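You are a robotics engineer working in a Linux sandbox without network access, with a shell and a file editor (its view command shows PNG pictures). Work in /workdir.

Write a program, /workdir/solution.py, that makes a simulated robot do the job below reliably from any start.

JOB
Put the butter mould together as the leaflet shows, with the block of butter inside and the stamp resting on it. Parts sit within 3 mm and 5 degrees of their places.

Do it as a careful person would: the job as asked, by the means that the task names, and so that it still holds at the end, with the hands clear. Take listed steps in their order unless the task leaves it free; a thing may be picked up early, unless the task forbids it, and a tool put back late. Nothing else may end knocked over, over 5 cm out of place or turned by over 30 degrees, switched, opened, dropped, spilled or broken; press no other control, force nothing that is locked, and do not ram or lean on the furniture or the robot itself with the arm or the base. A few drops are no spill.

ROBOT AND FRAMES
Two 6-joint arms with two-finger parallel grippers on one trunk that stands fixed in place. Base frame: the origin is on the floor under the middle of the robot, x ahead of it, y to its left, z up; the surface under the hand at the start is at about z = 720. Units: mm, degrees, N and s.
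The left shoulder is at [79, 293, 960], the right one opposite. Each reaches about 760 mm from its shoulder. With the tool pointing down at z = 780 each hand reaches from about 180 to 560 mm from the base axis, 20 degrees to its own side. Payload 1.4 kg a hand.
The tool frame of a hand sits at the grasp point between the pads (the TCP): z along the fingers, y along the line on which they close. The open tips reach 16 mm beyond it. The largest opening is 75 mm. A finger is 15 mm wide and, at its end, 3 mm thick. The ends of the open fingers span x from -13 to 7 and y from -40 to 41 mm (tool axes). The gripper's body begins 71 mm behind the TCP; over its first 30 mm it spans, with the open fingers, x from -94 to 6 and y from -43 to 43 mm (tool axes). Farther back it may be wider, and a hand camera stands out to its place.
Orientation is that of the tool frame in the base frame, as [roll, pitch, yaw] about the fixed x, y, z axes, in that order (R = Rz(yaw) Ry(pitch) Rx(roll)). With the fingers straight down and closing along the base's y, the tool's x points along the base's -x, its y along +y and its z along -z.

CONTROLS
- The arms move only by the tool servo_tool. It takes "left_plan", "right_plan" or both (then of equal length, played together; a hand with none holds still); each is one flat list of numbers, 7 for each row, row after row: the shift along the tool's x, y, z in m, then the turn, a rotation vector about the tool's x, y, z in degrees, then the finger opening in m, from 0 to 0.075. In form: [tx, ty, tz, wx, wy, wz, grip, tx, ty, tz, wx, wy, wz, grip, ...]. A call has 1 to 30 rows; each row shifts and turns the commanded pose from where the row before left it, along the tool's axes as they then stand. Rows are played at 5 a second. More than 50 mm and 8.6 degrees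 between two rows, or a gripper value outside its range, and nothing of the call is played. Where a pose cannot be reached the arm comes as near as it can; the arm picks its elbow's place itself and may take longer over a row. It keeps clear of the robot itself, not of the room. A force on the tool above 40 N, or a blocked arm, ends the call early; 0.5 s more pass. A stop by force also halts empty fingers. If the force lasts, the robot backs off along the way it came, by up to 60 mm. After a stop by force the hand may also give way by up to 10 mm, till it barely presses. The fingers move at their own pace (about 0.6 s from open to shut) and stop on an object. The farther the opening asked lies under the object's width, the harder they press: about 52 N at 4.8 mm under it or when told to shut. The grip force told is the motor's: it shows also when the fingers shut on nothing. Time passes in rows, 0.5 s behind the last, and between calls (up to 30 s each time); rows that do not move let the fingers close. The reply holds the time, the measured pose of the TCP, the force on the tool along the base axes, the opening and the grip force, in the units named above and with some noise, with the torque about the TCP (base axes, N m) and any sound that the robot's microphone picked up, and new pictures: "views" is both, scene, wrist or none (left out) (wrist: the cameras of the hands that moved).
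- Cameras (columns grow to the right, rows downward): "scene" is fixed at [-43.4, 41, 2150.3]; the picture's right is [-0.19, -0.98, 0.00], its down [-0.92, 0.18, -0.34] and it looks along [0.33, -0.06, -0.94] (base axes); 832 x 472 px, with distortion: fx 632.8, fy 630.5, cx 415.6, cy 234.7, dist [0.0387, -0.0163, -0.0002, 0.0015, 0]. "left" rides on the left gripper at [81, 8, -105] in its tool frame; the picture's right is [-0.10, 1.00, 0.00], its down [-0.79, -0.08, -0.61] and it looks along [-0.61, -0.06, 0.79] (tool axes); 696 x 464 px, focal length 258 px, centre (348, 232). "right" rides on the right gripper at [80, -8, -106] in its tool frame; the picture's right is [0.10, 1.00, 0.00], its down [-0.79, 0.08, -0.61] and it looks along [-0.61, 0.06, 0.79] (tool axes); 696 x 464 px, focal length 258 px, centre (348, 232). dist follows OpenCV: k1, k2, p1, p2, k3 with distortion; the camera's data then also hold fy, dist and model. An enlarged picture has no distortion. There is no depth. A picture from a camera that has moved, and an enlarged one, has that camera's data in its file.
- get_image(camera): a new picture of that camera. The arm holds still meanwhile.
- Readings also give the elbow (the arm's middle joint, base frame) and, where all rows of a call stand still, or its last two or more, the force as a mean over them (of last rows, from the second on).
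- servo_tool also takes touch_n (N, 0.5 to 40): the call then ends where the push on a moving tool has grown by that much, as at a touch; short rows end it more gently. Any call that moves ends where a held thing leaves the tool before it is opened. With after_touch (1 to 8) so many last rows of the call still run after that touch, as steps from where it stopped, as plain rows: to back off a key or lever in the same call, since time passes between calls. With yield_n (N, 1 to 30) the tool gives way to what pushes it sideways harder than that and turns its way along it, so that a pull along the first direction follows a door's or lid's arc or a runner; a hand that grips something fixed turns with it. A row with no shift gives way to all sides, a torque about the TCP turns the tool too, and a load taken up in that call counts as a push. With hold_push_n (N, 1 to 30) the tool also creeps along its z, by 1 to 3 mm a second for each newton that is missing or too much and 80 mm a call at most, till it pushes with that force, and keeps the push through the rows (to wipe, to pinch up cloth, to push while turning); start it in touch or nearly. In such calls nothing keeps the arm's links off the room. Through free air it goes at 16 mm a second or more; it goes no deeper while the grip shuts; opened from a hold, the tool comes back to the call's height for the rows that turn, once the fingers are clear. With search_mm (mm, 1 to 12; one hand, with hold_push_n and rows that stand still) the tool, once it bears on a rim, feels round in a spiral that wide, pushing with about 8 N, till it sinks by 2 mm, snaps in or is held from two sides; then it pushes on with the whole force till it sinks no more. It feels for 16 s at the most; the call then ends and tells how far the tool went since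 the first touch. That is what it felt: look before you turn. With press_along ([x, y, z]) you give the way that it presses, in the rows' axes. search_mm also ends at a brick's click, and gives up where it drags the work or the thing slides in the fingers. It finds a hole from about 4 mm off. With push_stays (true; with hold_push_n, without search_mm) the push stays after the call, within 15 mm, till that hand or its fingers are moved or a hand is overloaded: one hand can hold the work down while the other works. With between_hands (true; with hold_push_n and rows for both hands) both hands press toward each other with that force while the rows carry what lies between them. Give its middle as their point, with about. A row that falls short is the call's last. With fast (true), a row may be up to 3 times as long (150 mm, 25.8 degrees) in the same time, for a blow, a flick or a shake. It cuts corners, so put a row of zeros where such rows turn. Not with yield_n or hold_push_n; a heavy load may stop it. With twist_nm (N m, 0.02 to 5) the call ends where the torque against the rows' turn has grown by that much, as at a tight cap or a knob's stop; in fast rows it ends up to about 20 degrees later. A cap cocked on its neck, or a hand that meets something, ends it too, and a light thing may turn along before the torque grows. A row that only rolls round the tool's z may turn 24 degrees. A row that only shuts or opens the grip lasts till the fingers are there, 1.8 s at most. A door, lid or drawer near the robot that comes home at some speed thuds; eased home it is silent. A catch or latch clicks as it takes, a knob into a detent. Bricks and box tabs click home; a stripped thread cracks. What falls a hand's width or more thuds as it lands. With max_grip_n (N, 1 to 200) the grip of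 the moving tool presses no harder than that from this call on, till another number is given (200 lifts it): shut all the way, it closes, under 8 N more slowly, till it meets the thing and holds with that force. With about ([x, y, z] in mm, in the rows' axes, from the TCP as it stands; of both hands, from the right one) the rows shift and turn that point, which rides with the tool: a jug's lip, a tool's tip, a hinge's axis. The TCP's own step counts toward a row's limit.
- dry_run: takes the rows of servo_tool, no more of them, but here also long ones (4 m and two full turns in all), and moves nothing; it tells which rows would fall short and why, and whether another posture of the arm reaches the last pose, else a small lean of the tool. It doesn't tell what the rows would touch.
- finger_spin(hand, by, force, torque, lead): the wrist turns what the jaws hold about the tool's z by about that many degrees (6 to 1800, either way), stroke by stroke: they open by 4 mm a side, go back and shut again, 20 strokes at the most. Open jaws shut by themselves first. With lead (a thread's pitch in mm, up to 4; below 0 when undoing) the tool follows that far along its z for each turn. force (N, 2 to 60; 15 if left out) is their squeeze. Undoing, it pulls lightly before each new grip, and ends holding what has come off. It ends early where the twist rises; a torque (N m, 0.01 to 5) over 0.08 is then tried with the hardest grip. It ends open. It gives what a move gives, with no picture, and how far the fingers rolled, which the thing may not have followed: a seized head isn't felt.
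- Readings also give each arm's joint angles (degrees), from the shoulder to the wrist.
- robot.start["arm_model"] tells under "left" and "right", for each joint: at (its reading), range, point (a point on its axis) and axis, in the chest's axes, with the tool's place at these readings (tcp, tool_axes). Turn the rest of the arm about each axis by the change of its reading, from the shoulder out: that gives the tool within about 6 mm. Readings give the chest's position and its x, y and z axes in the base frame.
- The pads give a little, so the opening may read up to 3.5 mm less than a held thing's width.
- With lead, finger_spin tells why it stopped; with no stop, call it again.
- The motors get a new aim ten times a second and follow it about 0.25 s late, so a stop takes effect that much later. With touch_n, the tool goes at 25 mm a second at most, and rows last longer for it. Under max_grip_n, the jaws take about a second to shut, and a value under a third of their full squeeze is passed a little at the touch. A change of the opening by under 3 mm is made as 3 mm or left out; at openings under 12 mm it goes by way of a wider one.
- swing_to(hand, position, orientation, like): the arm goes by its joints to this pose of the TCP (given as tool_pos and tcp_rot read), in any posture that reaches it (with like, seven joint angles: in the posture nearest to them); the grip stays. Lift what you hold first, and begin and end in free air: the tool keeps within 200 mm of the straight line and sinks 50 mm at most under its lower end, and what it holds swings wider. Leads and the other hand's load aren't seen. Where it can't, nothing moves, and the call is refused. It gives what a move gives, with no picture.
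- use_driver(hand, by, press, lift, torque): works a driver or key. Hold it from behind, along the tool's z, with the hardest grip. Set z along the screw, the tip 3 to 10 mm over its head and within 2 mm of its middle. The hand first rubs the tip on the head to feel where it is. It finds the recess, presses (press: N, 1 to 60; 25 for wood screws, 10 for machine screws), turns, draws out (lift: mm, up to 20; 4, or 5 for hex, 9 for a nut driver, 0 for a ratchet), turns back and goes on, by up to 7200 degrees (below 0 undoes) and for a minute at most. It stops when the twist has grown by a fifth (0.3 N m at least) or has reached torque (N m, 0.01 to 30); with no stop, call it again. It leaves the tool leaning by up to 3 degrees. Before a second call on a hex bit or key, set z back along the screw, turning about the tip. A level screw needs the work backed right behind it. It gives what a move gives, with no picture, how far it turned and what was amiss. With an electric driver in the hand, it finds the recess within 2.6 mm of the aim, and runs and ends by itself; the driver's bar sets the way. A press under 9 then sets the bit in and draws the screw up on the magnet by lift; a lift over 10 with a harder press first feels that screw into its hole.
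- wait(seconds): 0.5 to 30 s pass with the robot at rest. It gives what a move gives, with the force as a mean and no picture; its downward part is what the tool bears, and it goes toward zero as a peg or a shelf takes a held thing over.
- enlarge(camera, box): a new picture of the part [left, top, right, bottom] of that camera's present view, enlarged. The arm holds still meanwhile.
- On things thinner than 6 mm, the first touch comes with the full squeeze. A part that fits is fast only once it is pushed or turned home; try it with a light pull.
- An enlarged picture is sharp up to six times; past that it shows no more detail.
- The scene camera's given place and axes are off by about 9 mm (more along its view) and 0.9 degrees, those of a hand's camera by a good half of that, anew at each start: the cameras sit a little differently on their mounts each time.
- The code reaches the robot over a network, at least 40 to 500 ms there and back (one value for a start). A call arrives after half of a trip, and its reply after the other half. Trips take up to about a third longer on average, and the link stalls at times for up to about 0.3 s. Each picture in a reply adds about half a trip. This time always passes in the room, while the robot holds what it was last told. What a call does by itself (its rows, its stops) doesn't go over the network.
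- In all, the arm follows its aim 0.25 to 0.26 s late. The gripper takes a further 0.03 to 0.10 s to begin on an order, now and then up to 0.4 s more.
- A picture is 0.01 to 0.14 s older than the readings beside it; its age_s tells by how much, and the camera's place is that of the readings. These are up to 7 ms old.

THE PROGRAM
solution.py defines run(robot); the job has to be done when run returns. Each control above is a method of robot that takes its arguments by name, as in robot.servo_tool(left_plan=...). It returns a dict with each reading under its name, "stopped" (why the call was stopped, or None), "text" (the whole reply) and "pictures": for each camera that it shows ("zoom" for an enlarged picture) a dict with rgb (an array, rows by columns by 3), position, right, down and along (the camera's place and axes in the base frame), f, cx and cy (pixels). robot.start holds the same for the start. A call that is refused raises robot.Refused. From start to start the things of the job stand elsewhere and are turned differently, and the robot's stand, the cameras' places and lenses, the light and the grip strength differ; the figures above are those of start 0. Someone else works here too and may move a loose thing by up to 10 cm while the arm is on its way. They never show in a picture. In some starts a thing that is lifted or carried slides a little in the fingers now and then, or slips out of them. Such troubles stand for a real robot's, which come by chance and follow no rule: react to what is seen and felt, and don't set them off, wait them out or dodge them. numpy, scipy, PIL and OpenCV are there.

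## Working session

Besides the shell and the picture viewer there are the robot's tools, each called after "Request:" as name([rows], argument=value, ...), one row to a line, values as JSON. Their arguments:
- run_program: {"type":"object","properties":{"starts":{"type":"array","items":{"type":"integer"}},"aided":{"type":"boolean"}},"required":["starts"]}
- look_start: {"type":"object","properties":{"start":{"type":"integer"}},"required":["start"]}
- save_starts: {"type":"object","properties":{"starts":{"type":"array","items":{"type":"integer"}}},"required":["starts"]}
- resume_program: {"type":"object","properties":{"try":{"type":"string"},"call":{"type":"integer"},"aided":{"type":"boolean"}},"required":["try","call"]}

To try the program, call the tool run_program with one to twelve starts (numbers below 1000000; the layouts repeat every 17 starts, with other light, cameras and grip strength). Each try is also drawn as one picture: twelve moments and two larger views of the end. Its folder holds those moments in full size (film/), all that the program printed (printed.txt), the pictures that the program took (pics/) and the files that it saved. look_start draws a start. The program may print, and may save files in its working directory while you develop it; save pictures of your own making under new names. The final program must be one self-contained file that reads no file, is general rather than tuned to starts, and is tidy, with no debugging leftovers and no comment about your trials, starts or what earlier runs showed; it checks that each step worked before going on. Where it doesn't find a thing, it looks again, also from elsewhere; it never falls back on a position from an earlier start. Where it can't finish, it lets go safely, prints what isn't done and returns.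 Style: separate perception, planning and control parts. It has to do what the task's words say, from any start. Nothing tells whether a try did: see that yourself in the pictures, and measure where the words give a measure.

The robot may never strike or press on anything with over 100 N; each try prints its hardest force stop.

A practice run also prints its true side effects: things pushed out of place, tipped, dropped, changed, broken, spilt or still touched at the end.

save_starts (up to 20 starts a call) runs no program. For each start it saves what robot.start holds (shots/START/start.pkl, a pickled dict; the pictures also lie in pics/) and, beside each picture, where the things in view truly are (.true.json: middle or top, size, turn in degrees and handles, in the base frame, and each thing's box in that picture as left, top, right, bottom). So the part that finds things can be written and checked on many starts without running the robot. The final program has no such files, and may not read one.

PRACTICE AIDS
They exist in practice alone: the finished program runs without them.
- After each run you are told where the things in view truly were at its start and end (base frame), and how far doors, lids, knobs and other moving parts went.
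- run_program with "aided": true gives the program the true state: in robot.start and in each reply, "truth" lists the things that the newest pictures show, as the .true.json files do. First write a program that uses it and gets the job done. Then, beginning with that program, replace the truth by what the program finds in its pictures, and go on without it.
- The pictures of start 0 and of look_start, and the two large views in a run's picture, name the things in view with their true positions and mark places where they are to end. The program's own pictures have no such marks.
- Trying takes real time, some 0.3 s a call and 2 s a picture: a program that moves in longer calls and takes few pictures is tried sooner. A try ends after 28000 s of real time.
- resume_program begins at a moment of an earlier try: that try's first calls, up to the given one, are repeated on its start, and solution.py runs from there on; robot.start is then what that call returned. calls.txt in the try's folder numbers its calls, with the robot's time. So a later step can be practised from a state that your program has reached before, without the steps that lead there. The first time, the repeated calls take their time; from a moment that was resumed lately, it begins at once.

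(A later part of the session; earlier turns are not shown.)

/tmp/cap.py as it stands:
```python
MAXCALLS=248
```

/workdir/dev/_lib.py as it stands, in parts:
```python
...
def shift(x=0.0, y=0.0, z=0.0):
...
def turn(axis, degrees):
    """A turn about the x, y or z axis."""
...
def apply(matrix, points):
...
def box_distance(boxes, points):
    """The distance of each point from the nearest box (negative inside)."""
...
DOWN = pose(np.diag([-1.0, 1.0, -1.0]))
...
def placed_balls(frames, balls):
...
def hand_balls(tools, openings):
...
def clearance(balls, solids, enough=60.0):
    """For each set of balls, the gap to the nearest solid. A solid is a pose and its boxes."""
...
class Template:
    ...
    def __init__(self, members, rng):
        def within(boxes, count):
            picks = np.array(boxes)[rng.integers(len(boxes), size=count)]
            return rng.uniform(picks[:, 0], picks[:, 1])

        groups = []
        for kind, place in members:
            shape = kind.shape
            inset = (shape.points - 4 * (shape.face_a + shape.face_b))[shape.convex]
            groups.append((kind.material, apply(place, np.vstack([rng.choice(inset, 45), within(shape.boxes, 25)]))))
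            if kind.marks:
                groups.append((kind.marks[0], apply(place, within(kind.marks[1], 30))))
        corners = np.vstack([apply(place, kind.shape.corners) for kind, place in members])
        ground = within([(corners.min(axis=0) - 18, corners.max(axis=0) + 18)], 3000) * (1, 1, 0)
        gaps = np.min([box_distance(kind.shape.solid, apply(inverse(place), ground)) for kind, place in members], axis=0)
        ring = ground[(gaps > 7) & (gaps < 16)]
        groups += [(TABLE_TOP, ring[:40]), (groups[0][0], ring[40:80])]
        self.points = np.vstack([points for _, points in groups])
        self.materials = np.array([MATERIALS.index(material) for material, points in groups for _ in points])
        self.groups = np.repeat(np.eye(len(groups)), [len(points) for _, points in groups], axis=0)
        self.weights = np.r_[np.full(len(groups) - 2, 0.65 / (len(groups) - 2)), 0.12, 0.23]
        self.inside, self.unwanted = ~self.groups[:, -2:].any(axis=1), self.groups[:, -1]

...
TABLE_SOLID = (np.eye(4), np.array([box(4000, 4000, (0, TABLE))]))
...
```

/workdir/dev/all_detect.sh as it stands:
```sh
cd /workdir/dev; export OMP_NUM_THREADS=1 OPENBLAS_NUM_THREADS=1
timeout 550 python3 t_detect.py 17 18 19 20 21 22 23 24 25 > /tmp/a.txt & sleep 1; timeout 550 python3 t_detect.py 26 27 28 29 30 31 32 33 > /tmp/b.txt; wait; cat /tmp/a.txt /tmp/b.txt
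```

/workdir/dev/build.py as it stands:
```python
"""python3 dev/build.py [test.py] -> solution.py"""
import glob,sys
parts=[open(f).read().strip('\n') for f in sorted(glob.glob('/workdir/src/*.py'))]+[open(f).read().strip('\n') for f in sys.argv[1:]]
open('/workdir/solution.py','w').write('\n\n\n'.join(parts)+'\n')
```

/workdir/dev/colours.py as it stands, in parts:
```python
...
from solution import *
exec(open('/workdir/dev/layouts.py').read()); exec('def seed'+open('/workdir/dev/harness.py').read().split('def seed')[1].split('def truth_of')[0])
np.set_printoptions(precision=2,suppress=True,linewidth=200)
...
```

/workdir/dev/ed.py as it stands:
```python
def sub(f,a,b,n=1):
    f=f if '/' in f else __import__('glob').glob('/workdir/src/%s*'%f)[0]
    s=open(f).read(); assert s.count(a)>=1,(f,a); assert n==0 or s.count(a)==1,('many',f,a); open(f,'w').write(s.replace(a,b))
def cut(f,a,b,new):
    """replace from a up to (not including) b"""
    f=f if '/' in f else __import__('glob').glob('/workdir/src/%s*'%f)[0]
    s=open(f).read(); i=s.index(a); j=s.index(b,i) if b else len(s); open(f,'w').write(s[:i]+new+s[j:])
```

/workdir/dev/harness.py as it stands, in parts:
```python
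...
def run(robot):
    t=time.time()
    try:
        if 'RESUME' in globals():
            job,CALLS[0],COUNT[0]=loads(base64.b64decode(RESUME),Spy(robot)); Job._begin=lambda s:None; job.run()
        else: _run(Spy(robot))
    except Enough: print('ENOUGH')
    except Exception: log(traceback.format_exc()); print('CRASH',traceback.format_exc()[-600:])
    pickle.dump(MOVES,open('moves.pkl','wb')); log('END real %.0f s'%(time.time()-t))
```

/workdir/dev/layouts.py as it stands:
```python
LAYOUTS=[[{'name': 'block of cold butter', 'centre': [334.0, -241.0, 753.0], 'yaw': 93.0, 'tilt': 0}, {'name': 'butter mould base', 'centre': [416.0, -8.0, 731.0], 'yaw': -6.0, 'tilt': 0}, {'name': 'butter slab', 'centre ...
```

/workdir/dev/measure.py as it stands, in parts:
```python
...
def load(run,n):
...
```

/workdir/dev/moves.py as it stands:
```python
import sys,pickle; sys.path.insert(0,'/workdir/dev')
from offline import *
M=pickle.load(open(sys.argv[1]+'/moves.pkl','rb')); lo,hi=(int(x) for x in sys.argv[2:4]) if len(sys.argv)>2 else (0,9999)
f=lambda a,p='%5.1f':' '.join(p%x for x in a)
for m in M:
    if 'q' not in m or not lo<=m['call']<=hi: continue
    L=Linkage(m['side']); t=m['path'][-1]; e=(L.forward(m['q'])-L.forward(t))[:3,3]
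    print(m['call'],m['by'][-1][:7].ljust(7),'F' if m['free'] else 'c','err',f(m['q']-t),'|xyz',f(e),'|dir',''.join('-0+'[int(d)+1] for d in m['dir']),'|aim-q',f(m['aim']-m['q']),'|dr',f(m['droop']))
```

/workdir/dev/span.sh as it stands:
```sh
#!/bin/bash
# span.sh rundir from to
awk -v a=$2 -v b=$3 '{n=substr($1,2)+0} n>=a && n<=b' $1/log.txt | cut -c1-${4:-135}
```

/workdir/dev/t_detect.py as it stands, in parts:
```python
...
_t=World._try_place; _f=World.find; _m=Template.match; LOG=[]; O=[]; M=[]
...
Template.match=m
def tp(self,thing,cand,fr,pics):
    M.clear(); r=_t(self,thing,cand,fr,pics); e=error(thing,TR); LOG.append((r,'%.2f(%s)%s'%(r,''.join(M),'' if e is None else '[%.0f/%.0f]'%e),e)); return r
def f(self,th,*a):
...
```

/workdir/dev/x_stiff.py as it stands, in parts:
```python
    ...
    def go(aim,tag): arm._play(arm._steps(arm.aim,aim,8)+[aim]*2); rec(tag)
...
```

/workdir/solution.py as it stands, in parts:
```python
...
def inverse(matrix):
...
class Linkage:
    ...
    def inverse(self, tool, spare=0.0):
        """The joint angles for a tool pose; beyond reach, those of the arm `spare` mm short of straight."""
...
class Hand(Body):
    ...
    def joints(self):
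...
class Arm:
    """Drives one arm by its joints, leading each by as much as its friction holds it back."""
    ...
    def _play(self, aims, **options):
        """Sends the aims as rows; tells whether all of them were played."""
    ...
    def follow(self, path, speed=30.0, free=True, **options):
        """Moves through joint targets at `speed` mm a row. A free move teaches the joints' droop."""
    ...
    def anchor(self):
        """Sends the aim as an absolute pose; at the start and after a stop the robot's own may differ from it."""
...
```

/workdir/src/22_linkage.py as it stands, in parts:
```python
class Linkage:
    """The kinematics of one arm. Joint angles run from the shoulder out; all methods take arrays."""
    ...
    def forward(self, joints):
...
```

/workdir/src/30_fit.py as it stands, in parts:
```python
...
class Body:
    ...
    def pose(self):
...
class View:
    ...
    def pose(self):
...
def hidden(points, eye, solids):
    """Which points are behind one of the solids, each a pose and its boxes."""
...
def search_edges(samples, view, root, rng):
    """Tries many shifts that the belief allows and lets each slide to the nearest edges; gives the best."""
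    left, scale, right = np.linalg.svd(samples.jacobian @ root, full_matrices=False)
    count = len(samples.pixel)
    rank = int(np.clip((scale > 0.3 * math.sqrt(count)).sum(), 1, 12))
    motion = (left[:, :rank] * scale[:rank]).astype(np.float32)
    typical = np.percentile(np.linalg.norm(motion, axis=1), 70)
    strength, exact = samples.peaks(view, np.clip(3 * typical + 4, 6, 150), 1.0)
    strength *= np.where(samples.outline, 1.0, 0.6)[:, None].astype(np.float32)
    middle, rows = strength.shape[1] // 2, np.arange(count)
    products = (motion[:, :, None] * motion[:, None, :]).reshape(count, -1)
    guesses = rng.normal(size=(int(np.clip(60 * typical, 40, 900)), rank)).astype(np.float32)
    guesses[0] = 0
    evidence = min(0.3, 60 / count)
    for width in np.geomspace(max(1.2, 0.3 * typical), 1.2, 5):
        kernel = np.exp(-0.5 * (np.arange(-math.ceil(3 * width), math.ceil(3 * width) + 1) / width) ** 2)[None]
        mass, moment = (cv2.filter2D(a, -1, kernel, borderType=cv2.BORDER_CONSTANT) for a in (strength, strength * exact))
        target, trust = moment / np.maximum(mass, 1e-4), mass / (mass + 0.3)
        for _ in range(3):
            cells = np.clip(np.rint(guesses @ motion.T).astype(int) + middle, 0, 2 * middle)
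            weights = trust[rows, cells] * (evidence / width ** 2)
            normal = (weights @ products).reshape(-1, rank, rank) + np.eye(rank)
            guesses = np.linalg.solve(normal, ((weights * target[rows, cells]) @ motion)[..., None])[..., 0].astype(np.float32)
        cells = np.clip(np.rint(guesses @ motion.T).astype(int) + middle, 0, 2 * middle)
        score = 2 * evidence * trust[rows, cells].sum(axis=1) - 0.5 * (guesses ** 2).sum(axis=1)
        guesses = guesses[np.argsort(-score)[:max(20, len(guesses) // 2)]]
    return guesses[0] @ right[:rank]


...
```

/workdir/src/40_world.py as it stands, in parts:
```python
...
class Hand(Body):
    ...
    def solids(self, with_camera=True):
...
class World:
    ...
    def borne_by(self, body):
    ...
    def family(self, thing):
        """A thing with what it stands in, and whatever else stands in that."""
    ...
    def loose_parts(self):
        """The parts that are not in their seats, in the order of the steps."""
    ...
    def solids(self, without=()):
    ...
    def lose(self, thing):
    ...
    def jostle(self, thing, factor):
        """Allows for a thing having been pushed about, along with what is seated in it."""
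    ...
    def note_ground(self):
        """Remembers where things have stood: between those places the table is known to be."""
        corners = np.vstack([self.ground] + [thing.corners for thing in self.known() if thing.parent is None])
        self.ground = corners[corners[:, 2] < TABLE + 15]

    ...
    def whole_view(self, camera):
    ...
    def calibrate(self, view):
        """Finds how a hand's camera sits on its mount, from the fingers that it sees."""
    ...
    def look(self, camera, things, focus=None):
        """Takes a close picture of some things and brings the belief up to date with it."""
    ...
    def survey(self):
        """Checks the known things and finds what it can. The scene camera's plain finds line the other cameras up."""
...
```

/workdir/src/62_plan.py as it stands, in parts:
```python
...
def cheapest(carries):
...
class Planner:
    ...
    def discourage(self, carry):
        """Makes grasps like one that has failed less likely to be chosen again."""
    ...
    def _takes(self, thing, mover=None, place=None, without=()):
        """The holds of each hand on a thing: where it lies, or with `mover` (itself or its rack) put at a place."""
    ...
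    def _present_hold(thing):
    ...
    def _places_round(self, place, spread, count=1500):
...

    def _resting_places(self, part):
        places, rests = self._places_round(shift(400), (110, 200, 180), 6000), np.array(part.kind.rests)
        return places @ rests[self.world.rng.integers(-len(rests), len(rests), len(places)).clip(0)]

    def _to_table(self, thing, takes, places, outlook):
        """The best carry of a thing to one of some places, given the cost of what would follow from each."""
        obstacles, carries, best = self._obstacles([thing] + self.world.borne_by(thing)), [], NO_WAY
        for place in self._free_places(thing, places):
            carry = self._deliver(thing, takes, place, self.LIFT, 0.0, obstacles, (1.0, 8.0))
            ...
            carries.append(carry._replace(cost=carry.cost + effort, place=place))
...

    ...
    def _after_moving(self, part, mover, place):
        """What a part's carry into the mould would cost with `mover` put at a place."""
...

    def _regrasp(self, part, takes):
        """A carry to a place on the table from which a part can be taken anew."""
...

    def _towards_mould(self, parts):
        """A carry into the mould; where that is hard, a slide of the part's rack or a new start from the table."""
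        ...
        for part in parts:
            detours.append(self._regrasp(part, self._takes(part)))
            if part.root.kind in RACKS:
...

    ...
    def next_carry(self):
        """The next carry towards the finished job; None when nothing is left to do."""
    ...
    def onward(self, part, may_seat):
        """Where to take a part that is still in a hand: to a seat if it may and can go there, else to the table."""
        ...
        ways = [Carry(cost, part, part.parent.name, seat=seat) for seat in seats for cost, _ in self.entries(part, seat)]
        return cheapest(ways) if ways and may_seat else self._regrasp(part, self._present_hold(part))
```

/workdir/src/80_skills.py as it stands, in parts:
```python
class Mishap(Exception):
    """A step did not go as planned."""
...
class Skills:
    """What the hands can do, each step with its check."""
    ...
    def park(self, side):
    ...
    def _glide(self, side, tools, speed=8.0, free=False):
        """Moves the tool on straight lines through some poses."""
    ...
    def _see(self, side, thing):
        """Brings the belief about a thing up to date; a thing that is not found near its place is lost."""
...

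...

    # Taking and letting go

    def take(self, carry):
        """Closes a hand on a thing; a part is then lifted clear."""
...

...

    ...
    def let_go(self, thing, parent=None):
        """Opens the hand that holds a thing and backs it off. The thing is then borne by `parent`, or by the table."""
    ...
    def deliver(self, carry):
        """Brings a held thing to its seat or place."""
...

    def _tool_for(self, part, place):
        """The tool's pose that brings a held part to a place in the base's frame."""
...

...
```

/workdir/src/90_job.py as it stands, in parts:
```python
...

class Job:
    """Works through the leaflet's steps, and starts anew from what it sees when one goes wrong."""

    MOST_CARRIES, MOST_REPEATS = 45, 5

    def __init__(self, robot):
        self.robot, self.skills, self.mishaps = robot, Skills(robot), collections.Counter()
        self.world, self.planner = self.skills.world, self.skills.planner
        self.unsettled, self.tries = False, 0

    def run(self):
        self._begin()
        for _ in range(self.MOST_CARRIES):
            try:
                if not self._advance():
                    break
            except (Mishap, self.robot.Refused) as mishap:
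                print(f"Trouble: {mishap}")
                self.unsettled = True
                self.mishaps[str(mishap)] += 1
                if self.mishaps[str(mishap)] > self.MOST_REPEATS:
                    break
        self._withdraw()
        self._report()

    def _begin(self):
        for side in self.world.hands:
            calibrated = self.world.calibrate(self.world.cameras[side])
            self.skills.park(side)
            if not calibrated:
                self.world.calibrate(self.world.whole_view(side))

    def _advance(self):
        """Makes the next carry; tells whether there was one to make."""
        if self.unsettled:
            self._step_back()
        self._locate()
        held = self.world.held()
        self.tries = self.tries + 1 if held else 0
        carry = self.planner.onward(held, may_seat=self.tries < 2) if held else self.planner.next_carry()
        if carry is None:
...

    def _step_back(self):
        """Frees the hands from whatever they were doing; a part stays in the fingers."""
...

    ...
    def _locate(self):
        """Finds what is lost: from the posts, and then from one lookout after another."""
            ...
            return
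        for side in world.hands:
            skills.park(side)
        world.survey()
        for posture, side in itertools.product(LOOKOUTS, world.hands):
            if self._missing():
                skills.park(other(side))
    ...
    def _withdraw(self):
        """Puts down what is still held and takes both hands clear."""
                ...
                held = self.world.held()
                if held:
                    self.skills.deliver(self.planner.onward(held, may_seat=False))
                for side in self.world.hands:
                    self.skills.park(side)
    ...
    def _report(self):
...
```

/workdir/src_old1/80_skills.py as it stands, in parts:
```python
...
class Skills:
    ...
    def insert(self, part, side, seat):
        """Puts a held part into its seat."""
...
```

```bash
cd /workdir && cat > /tmp/e.py <<'EOF'
import sys; sys.path.insert(0,'/workdir/dev')
from ed import *
cut('35','        groups = []\n','        corners = np.vstack','''        groups, eyes = [], apply(turn("z", np.arange(0, 360, 45)), [(600, 0, 1000)])[:, 0]
        for kind, place in members:
            shape, others = kind.shape, [(frame, one.shape.solid) for one, frame in members if frame is not place]
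            inset = (shape.points - 4 * (shape.face_a + shape.face_b))[shape.convex]
            points = rng.permutation(apply(place, np.vstack([rng.choice(inset, 135), within(shape.boxes, 75)])))
            points = points[np.mean([hidden(points, eye, others) for eye in eyes], axis=0) < 0.3]
            if len(points) > 50:
                groups.append((kind.material, points[:70]))
            if kind.marks:
                groups.append((kind.marks[0], apply(place, within(kind.marks[1], 30))))
''')
cut('62','    def _resting_places(','    def _to_table(','''    def _resting_places(self, rests):
        places = self._places_round(shift(400), (110, 200, 180), 6000)
        return places @ np.array(rests)[self.world.rng.integers(-len(rests), len(rests), len(places)).clip(0)]

''')
cut('62','    def _regrasp(','    def _towards_mould(','''    def _regrasp(self, part, takes, rests):
        """A carry to a place on the table from which a part can be taken anew."""
        return self._to_table(part, takes, self._resting_places(rests),
                              lambda place: min(self._after_moving(part, part, place), self.HOPELESS))

''')
sub('62','self._regrasp(part, self._takes(part)))','self._regrasp(part, self._takes(part), part.kind.rests))')
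sub('62','''        return cheapest(ways) if ways and may_seat else self._regrasp(part, self._present_hold(part))''','''        if ways and may_seat:
            return cheapest(ways)
        hold, hanging = self._present_hold(part), pose((DOWN @ part.link.value)[:3, :3])
        askew = self._regrasp(part, hold, [shift(z=-apply(hanging, part.shape.corners)[:, 2].min()) @ hanging])
        return cheapest([self._regrasp(part, hold, part.kind.rests), askew._replace(cost=askew.cost + 2 * self.HOPELESS)])''')
cut('90','class Job:','    def _step_back','''class Job:
    """Works through the leaflet's steps, and starts anew from what it sees when one goes wrong."""

    MOST_CARRIES, MOST_REPEATS = 50, 5

    def __init__(self, robot):
        self.robot, self.skills, self.mishaps = robot, Skills(robot), collections.Counter()
        self.world, self.planner = self.skills.world, self.skills.planner
        self.uncalibrated = [side for side in self.world.hands if not self.world.calibrate(self.world.cameras[side])]
        self.unsettled, self.tries = True, 0

    def run(self):
        for _ in range(self.MOST_CARRIES):
            try:
                if not self._advance():
                    break
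            except (Mishap, self.robot.Refused) as mishap:
                print(f"Trouble: {mishap}")
                self.unsettled, stage = True, (str(mishap), len(self.world.loose_parts()))
                self.mishaps[stage] += 1
                if self.mishaps[stage] > self.MOST_REPEATS:
                    break
        self._withdraw()
        self._report()

    def _advance(self):
        """Makes the next carry; tells whether there was one to make."""
        if self.unsettled:
            self._step_back()
        self._locate()
        held = self.world.held()
        self.tries = self.tries + 1 if held else 0
        carry = self.planner.onward(held, may_seat=self.tries < 2) if held else self.planner.next_carry()
        if carry is None:
            self.skills.inspect()
            return False
        if not np.isfinite(carry.cost):
            raise Mishap("no hand has a way to make the next step")
        if not held:
            try:
                self.skills.take(carry)
            except Mishap as mishap:
                if not isinstance(mishap, Surprise):
                    self.planner.discourage(carry)
                raise
        self.skills.deliver(carry)
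        return True

''')
sub('90','''        for side in world.hands:
            skills.park(side)
        world.survey()
''','''        for side in world.hands:
            skills.park(side)
        self.uncalibrated = [side for side in self.uncalibrated if not world.calibrate(world.whole_view(side))]
        world.survey()
''')
sub('90','''                if held:
                    self.skills.deliver(self.planner.onward(held, may_seat=False))
''','''                carry = held and self.planner.onward(held, may_seat=False)
                if carry and np.isfinite(carry.cost) and not last_try:
                    self.skills.deliver(carry)
                elif held:
                    self.skills.set_down(held)
''')
sub('90','for _ in range(3):','for last_try in (False, False, True, True):')
sub('80','''    def _tool_for(self''','''    def set_down(self, part):
        """Lowers a part onto whatever is under it, and lets it go."""
        hand, depths = part.parent, np.arange(2, 500, 2)
        balls = np.vstack([placed_balls(part.pose, part.shape.balls), hand_balls(hand.pose, hand.width)])
        gaps = clearance(placed_balls(shift(z=-depths), balls), [TABLE_SOLID] + self.world.solids([part]))
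        self._glide(hand.name, [shift(z=-depths[np.argmax(gaps < 0)]) @ hand.pose])
        self.let_go(part)

    def _tool_for(self''')
sub('80','''    # Taking and letting go
''','''    def inspect(self):
        """Takes the hands away and makes sure that every part that shows is still in its seat."""
        world = self.world
        for side in world.hands:
            self.park(side)
        world.jostle(world.base, 2)
        self._see("left", world.base)
        looks = [world.look(camera, world.family(world.base)) for camera in world.cameras]
        for part in world.borne_by(world.base):
            if max((look[part] for look in looks if look[part] is not None), default=1) < world.GOOD_FIT:
                world.lose(part)
                raise Mishap(f"the {part.name} is not in its seat")

    # Taking and letting go
''')
sub('/workdir/dev/harness.py'," Job._begin=lambda s:None;","")
sub('/workdir/dev/t_detect.py',"def tp(self,thing,cand,fr,pics):\n    M.clear(); r=_t(self,thing,cand,fr,pics)","def tp(self,thing,*a):\n    M.clear(); r=_t(self,thing,*a)")
EOF
python3 /tmp/e.py; python3 dev/build.py dev/harness.py; bash dev/all_detect.sh 2>&1 | cut -c1-250
```

```text
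17 True LOST ['leaflet'] err 2/0 long : 0.83(s92)[5/0] | leafl:NONE 0.41(l52s16r30) | butte: 0.75(r81s71l63)[1/0] | slab: 0.83(s83l75r-)[1/-0] 0.65(r76s65l71)[423/6] 11s
18 True LOST [] err 4/1 long : 0.79(s90)[9/-0] 0.61(s67)[404/-64] | leafl: 0.87(r76s83l85) 10s
19 True LOST [] err 6/1 leafl: 0.84(l86s82r83) | stamp: 0.72(s83l-r-)[1/0] 0.70(s72l-r-)[7/19] | slab: 0.82(s88l-r-)[1/1] 0.59(s54l-r-)[35/88] 11s
20 True LOST [] err 2/2 long : 0.80(s89)[8/0] 0.63(s67)[18/-67] | short: 0.75(s68)[5/0] 0.66(s61)[731/10] | leafl: 0.84(s83l80r79) 10s
21 True LOST [] err 4/1 base: 0.80(s93)[6/0] 0.69(s77)[45/0] | long : 0.81(s92)[5/1] 0.65(s66)[12/-71] | leafl: 0.81(s85l75r85) 10s
22 True LOST [] err 5/1 base: 0.81(s93)[17/-0] 0.62(s62)[82/90] 10s
23 True LOST [] err 7/1 base: 0.82(s94)[27/-0] 9s
24 True LOST [] err 11/1 long : 0.81(s92)[20/-0] 0.71(s84)[46/-5] | leafl: 0.86(s85l81r83) | butte: 0.92(r91s92l93)[10/-0] 10s
25 True LOST [] err 5/1 base: 0.80(s93)[20/0] 0.70(s73)[63/1] | leafl: 0.80(s88l84r-) | stamp: 0.83(r89s-l-)[3/0] 0.69(r69s-l-)[23/-87] | slab: 0.82(r79s-l84)[3/0] 10s
26 True LOST [] err 10/5 long : 0.81(s87)[9/0] 0.66(s65)[23/76] | short: 0.81(s86)[8/-0] 0.59(s73)[506/-17] | leafl: 0.82(l81s86r85) | butte: 0.77(s87l-r-)[8/-5] 0.70(s91l-r-)[9/-13] 11s
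27 True LOST [] err 44/3 long : 0.80(s90)[12/1] 0.66(s72)[18/-90] | hoop:NONE 0.59(s63)[407/-89] 0.58(s66)[429/-88] | leafl: 0.82(s84l78r88) | butte: 0.84(r77s78l-)[4/1] | slab: 0.76(s92l-r70)[44/2] 0.74(s77l-r-)[28/-84] 12s
28 True LOST [] err 4/1 base:NONE 0.62(s60)[377/-73] 0.62(s65)[341/27] | short:NONE 0.58(s56)[762/-2] 0.57(s64)[702/-2] | hoop: 0.83(s92)[9/1] 0.63(s60)[37/-90] | base: 0.78(r92s52l83)[1/-0] | butte: 0.78(s84l83r66)[1/0] 0.56(s79l54r44)[3/-18] 14s
29 True LOST ['short rack'] err 8/1 base: 0.81(s94)[12/-0] 0.80(s91)[48/-1] | long :NONE 0.00(s-)[12/-0] 0.00(s69)[371/10] | short:NONE 0.63(s49)[886/-34] 0.62(s55)[886/-39] | short:NONE 0.53(r68s-l32)[467/48] 0.51(r72s-l23)[434/71] | leafl: 0.86(l86
30 True LOST [] err 3/1 long : 0.81(s94) | hoop:NONE 0.00(s-)[36/90] 0.00(s-)[35/-89] | leafl: 0.79(l79s77r77) | butte: 0.81(s83l-r-)[1/0] 0.80(s86l-r-)[14/-83] 11s
31 True LOST ['leaflet'] err 7/1 long : 0.81(s92)[17/0] 0.63(s60)[31/-73] | leafl:NONE 0.00(r55) 10s
32 True LOST ['leaflet'] err 7/1 leafl:NONE 0.44(l47s23r46) 9s
33 True LOST ['leaflet'] err 4/1 long : 0.81(s87)[24/-0] 0.67(s76)[404/-72] | short: 0.80(s80)[21/-0] 0.59(s62)[429/12] | leafl:NONE 0.41(l57s23r23) 11s
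```

```bash
cd /workdir && python3 - <<'EOF'
import sys; sys.path.insert(0,'/workdir/dev')
from ed import *
sub('35','box_distance(kind.shape.solid, apply','box_distance(kind.shape.boxes, apply')
EOF
bash dev/all_detect.sh 2>&1 | cut -c1-170 | grep -v "LOST \[\] err [0-9]/"; python3 dev/build.py dev/harness.py
```

```text
24 True LOST [] err 11/1 long : 0.81(s92)[20/-0] 0.71(s84)[46/-5] | butte: 0.92(r90s91l94)[10/-0] 0.69(s88l66r69)[14/-18] 11s
26 True LOST [] err 10/3 long : 0.81(s87)[9/0] 0.66(s65)[23/76] | short: 0.81(s86)[8/-0] 0.59(s73)[506/-17] | butte: 0.78(s85l-r-)[7/-3] 0.70(s87l-r-)[13/-32] 11s
27 True LOST ['slab'] err 12/4 long : 0.80(s90)[12/1] 0.66(s72)[18/-90] | hoop:NONE 0.59(s63)[407/-89] 0.58(s66)[429/-88] | leafl: 0.83(s85l86r87) | butte: 0.81(s86l-r77)
29 True LOST ['short rack'] err 9/1 base: 0.81(s94)[12/-0] 0.80(s91)[48/-1] | long :NONE 0.00(s-)[12/-0] 0.00(s69)[371/10] | short:NONE 0.63(s49)[886/-34] 0.62(s55)[886/-
```

```bash
cd /workdir && echo "MAXCALLS=150" > /tmp/cap.py && python3 dev/build.py dev/harness.py /tmp/cap.py
```

```text
(no output)
```

Request:
run_program(starts=[2], aided=true)

```text
start 2: the program ran to its end; ended at 330 s after 150 calls; force stops 0; side effects: none; picture: runs/020_start2/film.png
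truly, at the start (base frame, mm): butter mould base middle [629.0, -29.0, 731.0], turned -108.0 degrees; grooved side board middle [780.0, 175.0, 763.0], turned -167.0 degrees; dark end board middle [510.0, 117.0, 758.0], turned -97.0 degrees; grooved side board middle [762.0, 253.0, 763.0], turned -167.0 degrees; dark end board middle [517.0, 177.0, 758.0], turned -97.0 degrees; mould hoop middle [400.0, -368.0, 728.0], turned 131.0 degrees; block of cold butter middle [364.0, -94.0, 751.0], turned -41.0 degrees; butter stamp middle [207.0, -198.0, 749.0], turned -137.0 degrees; butter slab middle [328.0, -35.0, 725.0], turned -122.0 degrees; short board rack middle [513.0, 147.0, 732.0], turned -7.0 degrees
truly, at the end (base frame, mm): butter mould base middle [629.0, -29.0, 731.0], turned -108.0 degrees; grooved side board middle [660.0, -40.0, 767.0], turned -108.0 degrees; dark end board middle [510.0, 117.0, 758.0], turned -97.0 degrees; grooved side board middle [597.0, -19.0, 767.0], turned 72.0 degrees; dark end board middle [517.0, 177.0, 758.0], turned -97.0 degrees; mould hoop middle [400.0, -368.0, 728.0], turned 131.0 degrees; block of cold butter middle [364.0, -94.0, 751.0], turned -41.0 degrees; butter stamp middle [207.0, -198.0, 749.0], turned -137.0 degrees; short board rack middle [513.0, 147.0, 732.0], turned -7.0 degrees; long board rack middle [771.0, 214.0, 732.0], turned -167.0 degrees; butter slab middle [328.0, -35.0, 725.0], turned -122.0 degrees; whey pail middle [494.0, -639.0, 790.0], turned -131.0 degrees
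ENOUGH
```

```bash
cd /workdir; dev/span.sh runs/020_start2 0 150 130 | grep -v "look\|find" | head -90; python3 - <<'EOF'
import sys; sys.path.insert(0,'dev')
from layouts import LAYOUTS
import numpy as np
names=set(t['name'] for l in (LAYOUTS.values() if isinstance(LAYOUTS,dict) else LAYOUTS) for t in l); print(names)
EOF
grep -l pail shots/*/pics/*.true.json | head -20
```

```text
[0 0s] calibrate left True
[0 0s] calibrate right True
[0 0s]  > rise
[0 0s]  > rise
[9 8s]      grooves s 2 0.0 +11.9
[9 8s]      grooves s 3 0.0 +11.8
[15 8s]  survey 14 lost []
[15 8s] === PLAN side board left cost 6.7 [ 42.5  -0.   56.6  76.1  -0.  163.1] TABLE [452.7  56. ] [370.5  78.3]
[18 60s]      grooves l 2 11.9 +5.0
[18 60s]      grooves l 3 11.8 +0.0
[20 62s]      grooves l 2 16.9 +5.0
[20 62s]      grooves l 3 11.8 +0.0
[23 67s]      grooves l 2 21.9 +5.0
[23 67s]      grooves l 3 11.8 +0.0
[27 72s]  taken, width 11.3 in hand [ 4.2 -0.2 -3.3 -0.3 -0.7 -0.1]
[27 72s]  > deliver
[30 81s]  > let_go
[34 86s]      grooves l 3 11.8 +0.0
[34 86s] === PLAN side board right cost 2.0 [-26.2   0.   57.7   0.  -40.    0. ] SEAT [ -0.  -33.5]
[38 101s]      grooves r 3 11.8 +5.3
[40 103s]      grooves r 3 17.1 +0.0
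[43 108s]      grooves r 3 17.1 +0.0
[47 113s]  taken, width 11.3 in hand [ 0.9  0.6 -3.   0.5  0.5  0.1]
[47 113s]  > deliver
[50 117s]   REL [ 0.5 10.2 37.3  1.  -0.   0.7] base [633.6 -24.6] -107.2
[50 117s]  > _land
[55 128s]   REL [  1.5  -3.2  25.2 -10.8  -3.7  -0.6] base [633.5 -24.5] -107.3
[59 133s]   REL [  5.7  -3.7  15.4 -11.   -4.2  -0.8] base [633.5 -24.5] -107.3
[59 133s]  > _feel_along
[63 143s]   REL [-0.3 -0.2  0.3  0.3 -0.1  0.2] base [632.6 -24.5] -107.5
[63 143s]  > push_home True
[63 143s]  > let_go
[66 150s]  > _check_seated
[68 150s]   REL [-0.3 -0.1  0.1  0.2 -0.   0.1] base [632.6 -24.6] -107.5
[68 150s]  SEATED side board
[68 150s] === PLAN side board left cost 11.3 [ 74.5  -0.   45.6  76.1  -0.  163.1] TABLE [455.4  43.3] [354.8  30. ]
[72 182s]      grooves l 2 26.9 +0.0
[74 184s]      grooves l 2 26.9 +0.0
[77 190s]      grooves l 2 26.9 +0.0
[81 195s]  taken, width 11.3 in hand [ 2.  -0.5 -1.1 -0.2 -0.9  0.2]
[81 195s]  > deliver
[84 205s]  > let_go
[88 210s]      grooves l 2 26.9 +0.0
[88 210s] === PLAN side board right cost 4.7 [ 42.7  -0.   55.4  90.   -0.  155.9] SEAT [ 0.  33.5]
[92 223s]      grooves r 2 26.9 +0.0
[94 225s]      grooves r 2 26.9 +0.0
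[97 230s]      grooves r 2 26.9 +0.0
[101 235s]  taken, width 11.3 in hand [ 0.2 -0.3 -1.1 -0.1 -0.5  0.2]
[101 235s]  > deliver
[105 244s]   REL [ 8.3  3.1 35.1 -0.1 -1.2 -0.6] base [630.  -23.9] -107.5
[105 244s]  > _land
[112 260s]   REL [-3.2  2.7 25.6 10.9  4.1 -0.5] base [629.5 -24.2] -107.6
[119 271s]   REL [-5.7 -0.5 15.8 10.9  4.1 -0.3] base [629.5 -24.2] -107.6
[126 283s]   REL [-6.6  0.8 17.1 11.2  4.1 -0.3] base [629.5 -24.2] -107.6
[133 295s]   REL [-6.1  0.8 16.6 11.2  4.1  0. ] base [629.5 -24.2] -107.5
[133 295s]  > _feel_along
[137 305s]   REL [ 0.7  0.5 -0.2  0.1  0.  -0.2] base [629.1 -23.9] -107.6
[137 305s]  > push_home True
[137 305s]  > let_go
[140 311s]  > _check_seated
[142 311s]   REL [ 0.5  0.2 -0.  -0.1  0.  -0.1] base [629.2 -23.9] -107.7
[142 311s]  SEATED side board
[142 311s] === PLAN end board left cost 3.8 [ -2.5   0.   54.6   0.  -50.    0. ] SEAT [-52.   0.]
[150 330s] END real 692 s
{'dark end board', 'grooved side board', 'long board rack', 'mould hoop', 'butter slab', 'short board rack', 'butter mould leaflet', 'butter stamp', 'butter mould base', 'block of cold butter'}
```

```bash
cd /workdir && python3 dev/moves.py runs/020_start2 48 62 | cut -c1-230;  python3 dev/moves.py runs/020_start2 102 137 | cut -c1-230
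```

```text
48 travel  F err   0.0   0.1   0.8   0.4  -0.0   0.1 |xyz  -4.8  -1.6  -6.1 |dir -++-++ |aim-q  -0.3   1.0   0.5  -1.6   0.2   0.7 |dr   0.0  -0.4   0.5  -0.4  -0.5   0.0   0.3   1.5   0.7   0.8   0.7   0.7
52 _settle F err   0.0   0.3   0.9   0.3   0.1  -0.1 |xyz  -6.1  -2.5  -9.3 |dir +++-+- |aim-q   0.3   0.7   0.2  -1.7   0.2  -0.6 |dr   0.0  -0.4   0.3  -0.7  -0.5  -0.0   0.3   1.5   0.7   0.8   0.7   0.7
53 _settle F err   0.0  -0.0  -0.0   0.2   0.1  -0.2 |xyz  -0.4  -0.4  -0.3 |dir +++-+- |aim-q   0.3   0.8   0.5  -1.9   0.1  -0.5 |dr   0.0  -0.7  -0.3  -0.9  -0.5   0.1   0.3   1.4   0.7   0.8   0.7   0.7
56 _settle c err  -0.1  -0.5  -0.0  -0.2   0.1  -0.1 |xyz   2.5   0.2   5.3 |dir +++-+- |aim-q   0.4   1.2   0.5  -1.5   0.1  -0.5 |dr   0.0  -0.7  -0.3  -1.0  -0.5   0.1   0.3   1.4   0.7   0.8   0.7   0.7
57 _settle c err  -0.0  -0.1  -0.2  -0.1   0.1   0.5 |xyz   1.6   0.4   2.5 |dir +++-++ |aim-q   0.4   0.9   0.6  -1.7   0.1   0.3 |dr   0.0  -0.7  -0.3  -1.0  -0.5   0.1   0.3   1.4   0.7   0.8   0.7   0.7
61 _feel_a c err  -0.1  -2.2  -1.0  -2.4  -2.2   0.0 |xyz  17.8  12.3  31.5 |dir ++-++- |aim-q   0.5   3.0   0.0   2.2   2.4  -0.7 |dr   0.0  -0.7  -0.3  -1.0  -0.5   0.1   0.3   1.4   0.7   0.8   0.7   0.7
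103 travel  F err  -0.3   0.0   1.5  -0.8   1.0  -0.1 |xyz  -0.8  -5.9  -9.4 |dir -++--- |aim-q  -0.2   1.3  -0.8  -0.6  -1.5  -0.7 |dr  -0.1  -0.1   0.0  -0.5   0.4  -0.1   0.3   1.3   0.8   0.8   0.8   0.7
107 _settle F err  -0.1   0.5  -0.6   1.0  -0.3  -0.1 |xyz  -1.6  -0.4  -4.1 |dir +++-++ |aim-q   0.4   0.7   0.2  -1.7   0.5   0.7 |dr   0.0  -0.1  -0.9   0.1  -0.6  -0.0   0.3   1.3   0.7   0.8   0.8   0.7
108 _settle F err   0.1   0.3   0.1   0.1   0.3   0.0 |xyz  -1.5   0.2  -4.6 |dir +++-++ |aim-q   0.3   0.4  -0.0  -1.7   0.2   0.6 |dr   0.1  -0.5  -0.6  -0.7  -0.4   0.0   0.3   1.3   0.7   0.8   0.8   0.7
109 _settle F err  -0.2   0.0  -0.1   0.4   0.1   0.3 |xyz  -0.4  -1.8  -1.2 |dir -+---+ |aim-q  -0.1   0.6  -1.4  -2.0  -1.4   0.4 |dr   0.1  -0.7  -0.6  -0.8  -0.5   0.0   0.3   1.3   0.7   0.8   0.8   0.7
110 _settle F err   0.1   0.1  -0.1   0.1  -0.2  -0.1 |xyz  -0.8   1.4  -0.4 |dir ++---- |aim-q   0.3   0.5  -1.3  -1.9  -1.2  -0.6 |dr   0.1  -0.7  -0.6  -0.9  -0.5   0.0   0.3   1.3   0.7   0.8   0.9   0.7
113 _settle c err   0.0  -1.0   0.4   0.2   0.1   0.0 |xyz   0.8  -0.1   7.9 |dir ++--+- |aim-q   0.3   1.6  -1.7  -2.0   0.2  -0.6 |dr   0.0  -0.7  -0.6  -1.0  -0.5   0.0   0.3   1.3   0.7   0.8   0.9   0.7
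114 _settle c err   0.0  -0.9   0.1   0.2  -0.2  -0.1 |xyz   1.2   0.9   8.8 |dir ++---- |aim-q   0.3   1.5  -1.3  -2.0  -1.2  -0.6 |dr   0.0  -0.7  -0.6  -1.0  -0.5   0.0   0.3   1.3   0.7   0.8   0.9   0.7
115 _settle c err   0.0  -0.7  -0.2  -0.2  -0.1  -0.1 |xyz   2.9   1.5   9.3 |dir +++-+- |aim-q   0.3   1.3   0.3  -1.6   0.4  -0.4 |dr   0.0  -0.7  -0.6  -1.0  -0.5   0.0   0.3   1.3   0.7   0.8   0.9   0.7
116 _settle c err  -0.1  -0.4  -0.3   0.2  -0.0  -0.2 |xyz   2.8  -0.9   6.1 |dir -++-+- |aim-q  -0.2   1.0   0.4  -2.0   0.2  -0.3 |dr   0.0  -0.7  -0.6  -1.0  -0.5   0.0   0.3   1.3   0.7   0.8   0.9   0.7
117 _settle c err   0.1  -0.4   0.0   0.3  -0.0   0.3 |xyz  -0.6   1.2   2.7 |dir +++-++ |aim-q   0.2   0.9   0.1  -2.1   0.1   0.4 |dr   0.0  -0.7  -0.6  -1.0  -0.5   0.0   0.3   1.3   0.7   0.8   0.9   0.7
120 _settle c err  -0.1  -1.0  -0.1  -0.2  -0.0   0.1 |xyz   4.0  -0.4  11.6 |dir -+--+- |aim-q  -0.2   1.6  -1.3  -1.6   0.1  -0.7 |dr   0.0  -0.7  -0.6  -1.0  -0.5   0.0   0.3   1.3   0.7   0.8   0.9   0.7
121 _settle c err   0.1  -0.5  -0.1  -0.3  -0.1  -0.1 |xyz   2.2   1.9   6.9 |dir +++-+- |aim-q   0.2   1.1   0.2  -1.5   0.1  -0.6 |dr   0.0  -0.7  -0.6  -1.0  -0.5   0.0   0.3   1.3   0.7   0.8   0.9   0.7
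122 _settle c err  -0.1  -0.4  -0.1  -0.1   0.0   0.0 |xyz   2.3  -0.8   4.9 |dir -++-+- |aim-q  -0.2   1.0   0.2  -1.7   0.1  -0.6 |dr   0.0  -0.7  -0.6  -1.0  -0.5   0.0   0.3   1.3   0.7   0.8   0.9   0.7
123 _settle c err   0.1  -0.4  -0.0   0.0  -0.1  -0.1 |xyz   0.7   1.5   4.5 |dir +++-+- |aim-q   0.2   1.0   0.1  -1.8   0.1  -0.6 |dr   0.0  -0.7  -0.6  -1.0  -0.5   0.0   0.3   1.3   0.7   0.8   0.9   0.7
124 _settle c err  -0.0  -0.5   0.2   0.0   0.1  -0.0 |xyz   1.0  -0.4   4.5 |dir -+--+- |aim-q  -0.3   1.1  -1.5  -1.8   0.0  -0.6 |dr   0.0  -0.7  -0.6  -1.0  -0.5   0.0   0.3   1.3   0.7   0.8   0.9   0.7
127 _settle c err   0.1  -0.8   0.2   0.3   0.1   0.0 |xyz   0.1   1.1   6.6 |dir -+--+- |aim-q  -0.4   1.4  -1.5  -2.1   0.0  -0.5 |dr   0.0  -0.7  -0.6  -1.0  -0.5   0.0   0.3   1.3   0.7   0.8   0.9   0.7
128 _settle c err   0.2  -0.8   0.1   0.3   0.1   0.1 |xyz   0.3   1.6   6.7 |dir -+--+- |aim-q  -0.5   1.4  -1.3  -2.1   0.0  -0.5 |dr   0.0  -0.7  -0.6  -1.0  -0.5   0.0   0.3   1.3   0.7   0.8   0.9   0.7
129 _settle c err   0.2  -0.7  -0.1  -0.5  -0.1   0.2 |xyz   2.5   3.0   8.8 |dir -+---- |aim-q  -0.5   1.3  -1.3  -1.3  -1.3  -0.6 |dr   0.0  -0.7  -0.6  -1.0  -0.5   0.0   0.3   1.3   0.7   0.8   0.9   0.7
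130 _settle c err   0.2  -0.3  -0.2   0.3  -0.1  -0.1 |xyz   0.1   2.0   3.5 |dir -++--- |aim-q  -0.5   0.9   0.3  -2.1  -1.3  -0.6 |dr   0.0  -0.7  -0.6  -1.0  -0.5   0.0   0.3   1.3   0.7   0.8   0.9   0.7
131 _settle c err   0.2  -0.5   0.1   0.3  -0.2  -0.1 |xyz  -0.7   2.1   3.8 |dir -+---- |aim-q  -0.5   1.0  -1.4  -2.1  -1.2  -0.6 |dr   0.0  -0.7  -0.6  -1.0  -0.5   0.0   0.3   1.3   0.7   0.8   0.9   0.7
135 _feel_a c err   0.3  -2.8  -0.0  -4.4  -2.7   0.2 |xyz  18.2  14.3  40.2 |dir ++-++- |aim-q  -0.0   3.3  -1.3   4.2   3.0  -0.9 |dr   0.0  -0.7  -0.6  -1.0  -0.5   0.0   0.3   1.3   0.7   0.8   0.9   0.7
```

```bash
cd /workdir && cat > /tmp/a.py <<'EOF'
import sys,pickle; sys.path.insert(0,'/workdir/dev')
from offline import *
M=pickle.load(open('runs/020_start2/moves.pkl','rb'))
f=lambda a,p='%6.1f':' '.join(p%x for x in a)
for m in M:
    if 'q' not in m or not 106<=m['call']<=137: continue
    L=Linkage(m['side']); t=m['path'][-1]
    print(m['call'],'q',f(m['q']),'| at',f(L.forward(m['q'])[:3,3]),'| want',f(L.forward(t)[:3,3]),'| F',f(m['force']))
EOF
python3 /tmp/a.py; dev/span.sh runs/020_start2 105 137 140 | grep look; python3 dev/mont.py /tmp/m.png 3 0.8 runs/020_start2/ov_04[5-9].jpg runs/020_start2/ov_050.jpg
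```

```text
107 q   12.7   62.3   70.1   -3.2   45.2  -41.3 | at  642.7  -69.8  802.3 | want  644.3  -69.3  806.4 | F   -0.1   -0.6   -0.5
108 q   12.9   62.1   70.7   -4.1   45.7  -41.2 | at  642.7  -69.2  801.8 | want  644.3  -69.3  806.4 | F    1.5   -0.2   -0.8
109 q   12.6   61.8   70.6   -3.8   45.5  -41.0 | at  643.9  -71.2  805.2 | want  644.3  -69.3  806.4 | F   -3.0   -0.4    0.0
110 q   12.9   61.8   70.6   -4.1   45.3  -41.3 | at  643.5  -67.9  806.0 | want  644.3  -69.3  806.4 | F   -1.9   -0.9   -0.1
113 q   13.1   62.8   70.1   -5.1   45.7  -41.3 | at  645.6  -65.7  801.0 | want  644.8  -65.6  793.2 | F   -3.0   -0.6    0.3
114 q   13.1   62.8   70.1   -5.3   45.3  -41.4 | at  645.5  -64.7  801.9 | want  644.3  -65.6  793.2 | F   -3.9   -0.3    0.9
115 q   13.1   62.8   70.2   -5.8   45.4  -41.5 | at  646.4  -64.7  802.4 | want  643.6  -66.1  793.2 | F    0.1    0.3    0.0
116 q   12.9   62.8   70.7   -5.8   45.5  -41.6 | at  645.0  -67.6  799.2 | want  642.2  -66.7  793.2 | F    1.4    0.5   -0.1
117 q   13.3   62.8   71.2   -5.8   45.6  -41.0 | at  641.2  -64.6  795.9 | want  641.8  -65.8  793.2 | F   -1.6   -0.8   -0.1
120 q   13.0   62.8   69.8   -5.6   45.6  -41.1 | at  648.6  -66.0  804.6 | want  644.7  -65.5  792.9 | F   -1.6   -0.1   -0.4
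121 q   13.3   62.8   70.9   -6.4   45.6  -41.2 | at  644.3  -63.5  799.8 | want  642.1  -65.5  792.9 | F   -0.5   -0.3   -0.4
122 q   13.0   62.8   71.1   -6.2   45.6  -41.2 | at  644.1  -67.4  797.8 | want  641.8  -66.6  792.9 | F   -0.1    0.7    0.7
123 q   13.3   62.8   71.1   -6.1   45.6  -41.2 | at  642.5  -64.2  797.4 | want  641.8  -65.7  792.9 | F    0.4   -0.5   -0.1
124 q   13.0   62.8   71.0   -5.9   45.7  -41.2 | at  643.7  -66.8  797.4 | want  642.6  -66.4  792.9 | F   -2.9   -0.8   -0.4
127 q   13.0   63.0   70.0   -5.1   45.7  -41.3 | at  646.0  -67.2  799.7 | want  645.9  -68.3  793.1 | F   -3.8   -0.9   -0.1
128 q   12.9   63.0   70.0   -5.1   45.7  -41.3 | at  646.1  -67.3  799.9 | want  645.8  -68.9  793.1 | F   -3.2   -0.5    0.0
129 q   12.9   63.0   70.0   -6.0   45.5  -41.2 | at  648.0  -66.4  801.9 | want  645.5  -69.4  793.1 | F   -1.9   -1.1   -0.5
130 q   12.8   63.0   70.7   -5.5   45.4  -41.6 | at  644.1  -68.5  796.6 | want  644.0  -70.5  793.1 | F   -0.7    0.0    0.0
131 q   12.8   63.0   70.6   -5.3   45.3  -41.6 | at  644.0  -68.4  797.0 | want  644.8  -70.4  793.1 | F   -3.4   -1.3    0.1
135 q   12.1   72.7   48.5   18.1   43.8  -40.5 | at  649.2  -71.3  782.1 | want  631.0  -85.6  741.9 | F   -4.4    1.0    2.2
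[105 244s]    look 46 r B=0.97 S=0.92 S=0.97 B(1,5,-0) S<1,1,0>
[111 260s]    look 47 l B=0.78 S=0.98 S=0.95 B(0,5,-0) S<1,-0,-1>
[112 260s]    look 48 r B=0.93 S=0.96 S=0.91 B(0,5,-0) S<0,1,-0>
[118 271s]    look 49 l B=0.80 S=0.98 S=0.96 B(0,5,-0) S<1,-1,-1>
[119 271s]    look 50 r B=0.90 S=0.93 S=0.99 B(0,5,-0) S<0,0,0>
[125 283s]    look 51 l B=0.82 S=0.99 S=0.96 B(0,5,-0) S<2,-1,-0>
[126 283s]    look 52 r B=0.85 S=0.98 S=0.88 B(0,5,-0) S<0,1,0>
[132 295s]    look 53 l B=0.82 S=0.99 S=0.97 B(0,5,-0) S<1,-1,-1>
[133 295s]    look 54 r B=0.79 S=0.99 S=0.92 B(0,5,-0) S<0,0,-0>
[136 305s]    look 55 l B=0.84 S=0.98 S=0.99 B(0,5,-0) S<1,-0,-0>
[137 305s]    look 56 r B=0.90 S=0.98 S=0.93 B(0,5,-0) S<1,0,-0>
```

View /tmp/m.png

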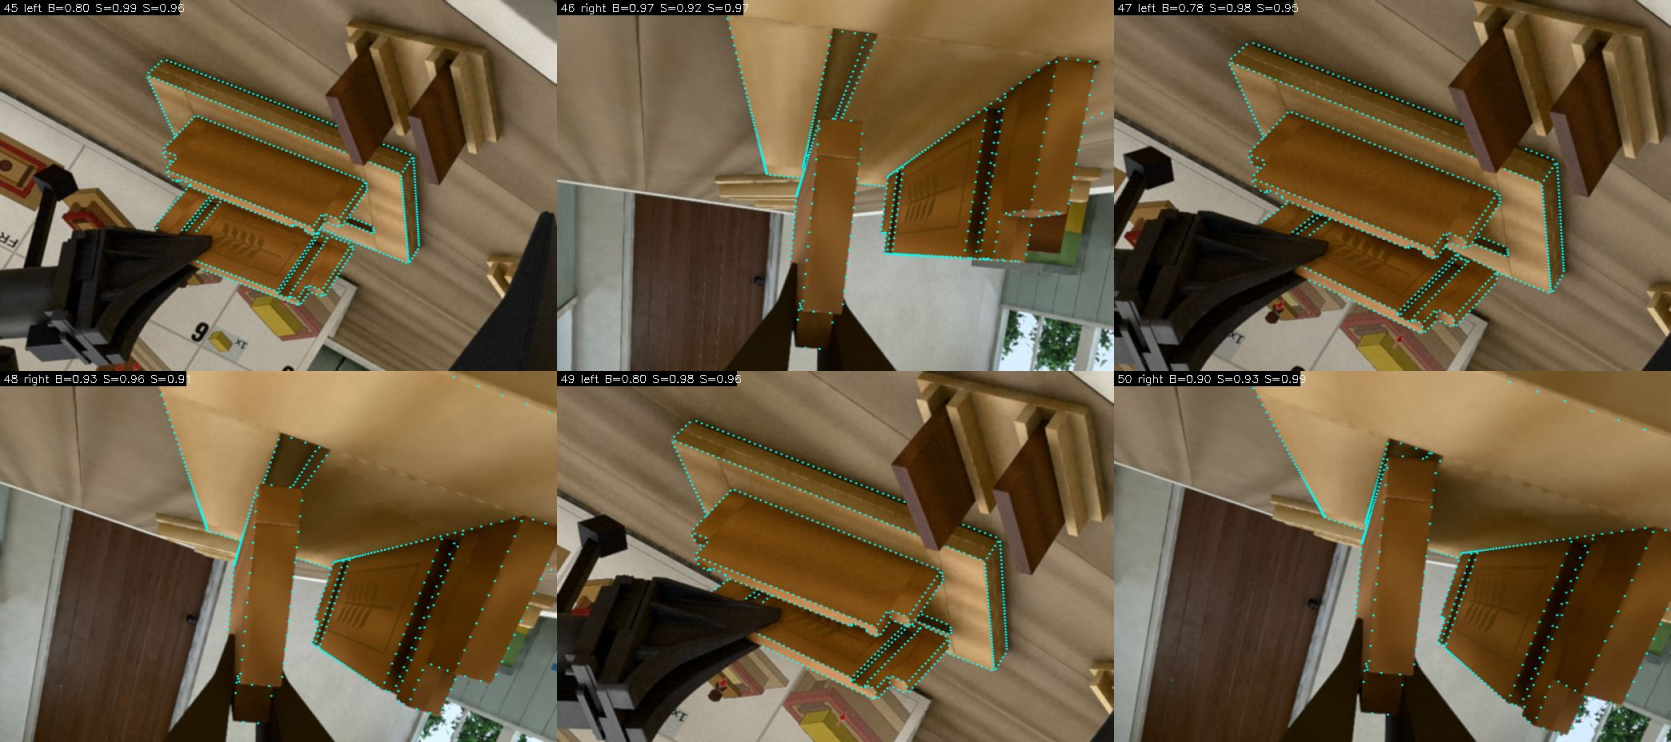

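```bash
cd /workdir && cat > dev/x_fric.py <<'EOF'
import pickle,time
def postures():
    L=Linkage('left'); rng=np.random.default_rng(1); out=[]
    for r,z,p,roll,spin in ((300,1000,0,90,0),(250,860,0,60,60),(350,860,10,90,-70),(450,860,0,125,0),(520,860,20,90,80),(600,860,40,55,-40),(680,860,60,90,0),(620,880,70,130,50),(500,900,70,90,-80),(420,860,45,50,0),(380,860,-20,90,0),(560,1000,60,90,30)):
        q=L.inverse(shift(60+r,380,z)@turn('y',-p)@DOWN,20); q[0]=-14; q[4]=roll; q[5]=spin; out.append(np.clip(q,L.LOW+8,L.HIGH-8))
    return out
def run(robot):
    arm=Arm(robot,'left'); R=[]; arm.anchor(); t=time.time()
    for q in postures():
        arm.follow([q],30,False)
        for s in (1,-1,1,-1):
            aim=q+s*np.array([1.5,3.6,2.6,2.6,2.2,2.0]); arm._play(list(np.linspace(arm.aim,aim,5)[1:])+[aim]); R.append((s,arm.aim.copy(),arm.joints.copy()))
    pickle.dump(R,open('R.pkl','wb')); print(time.time()-t)
EOF
python3 dev/build.py dev/x_fric.py; python3 -c "
from solution import *
np.set_printoptions(precision=0,suppress=True)
for q in postures(): print(q,Linkage('left').forward(q)[:3,3])"
```

```text
[-14.  18.  79.  80.  90.   0.] [372. 378. 998.]
[-14.  13. 118.  49.  60.  60.] [362. 256. 901.]
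[-14.  24. 102.  44.  90. -70.] [425. 434. 865.]
[-14.  58.  46.  76. 125.   0.] [476. 502. 889.]
[-14.  54.  53.  53.  90.  80.] [614. 393. 872.]
[-14.  55.  58.  28.  55. -40.] [664. 376. 877.]
[-14.  63.  55.   2.  90.   0.] [725. 466. 859.]
[-14.  45.  93. -28. 130.  50.] [638. 528. 900.]
[-14.  23. 127. -39.  90. -80.] [555. 468. 933.]
[-14.  16. 125.  -5.  50.   0.] [474. 293. 887.]
[-14.  62.  46.  80.  90.   0.] [477. 404. 837.]
[-14.  25.  88.   7.  90.  30.] [ 618.  416. 1004.]
```

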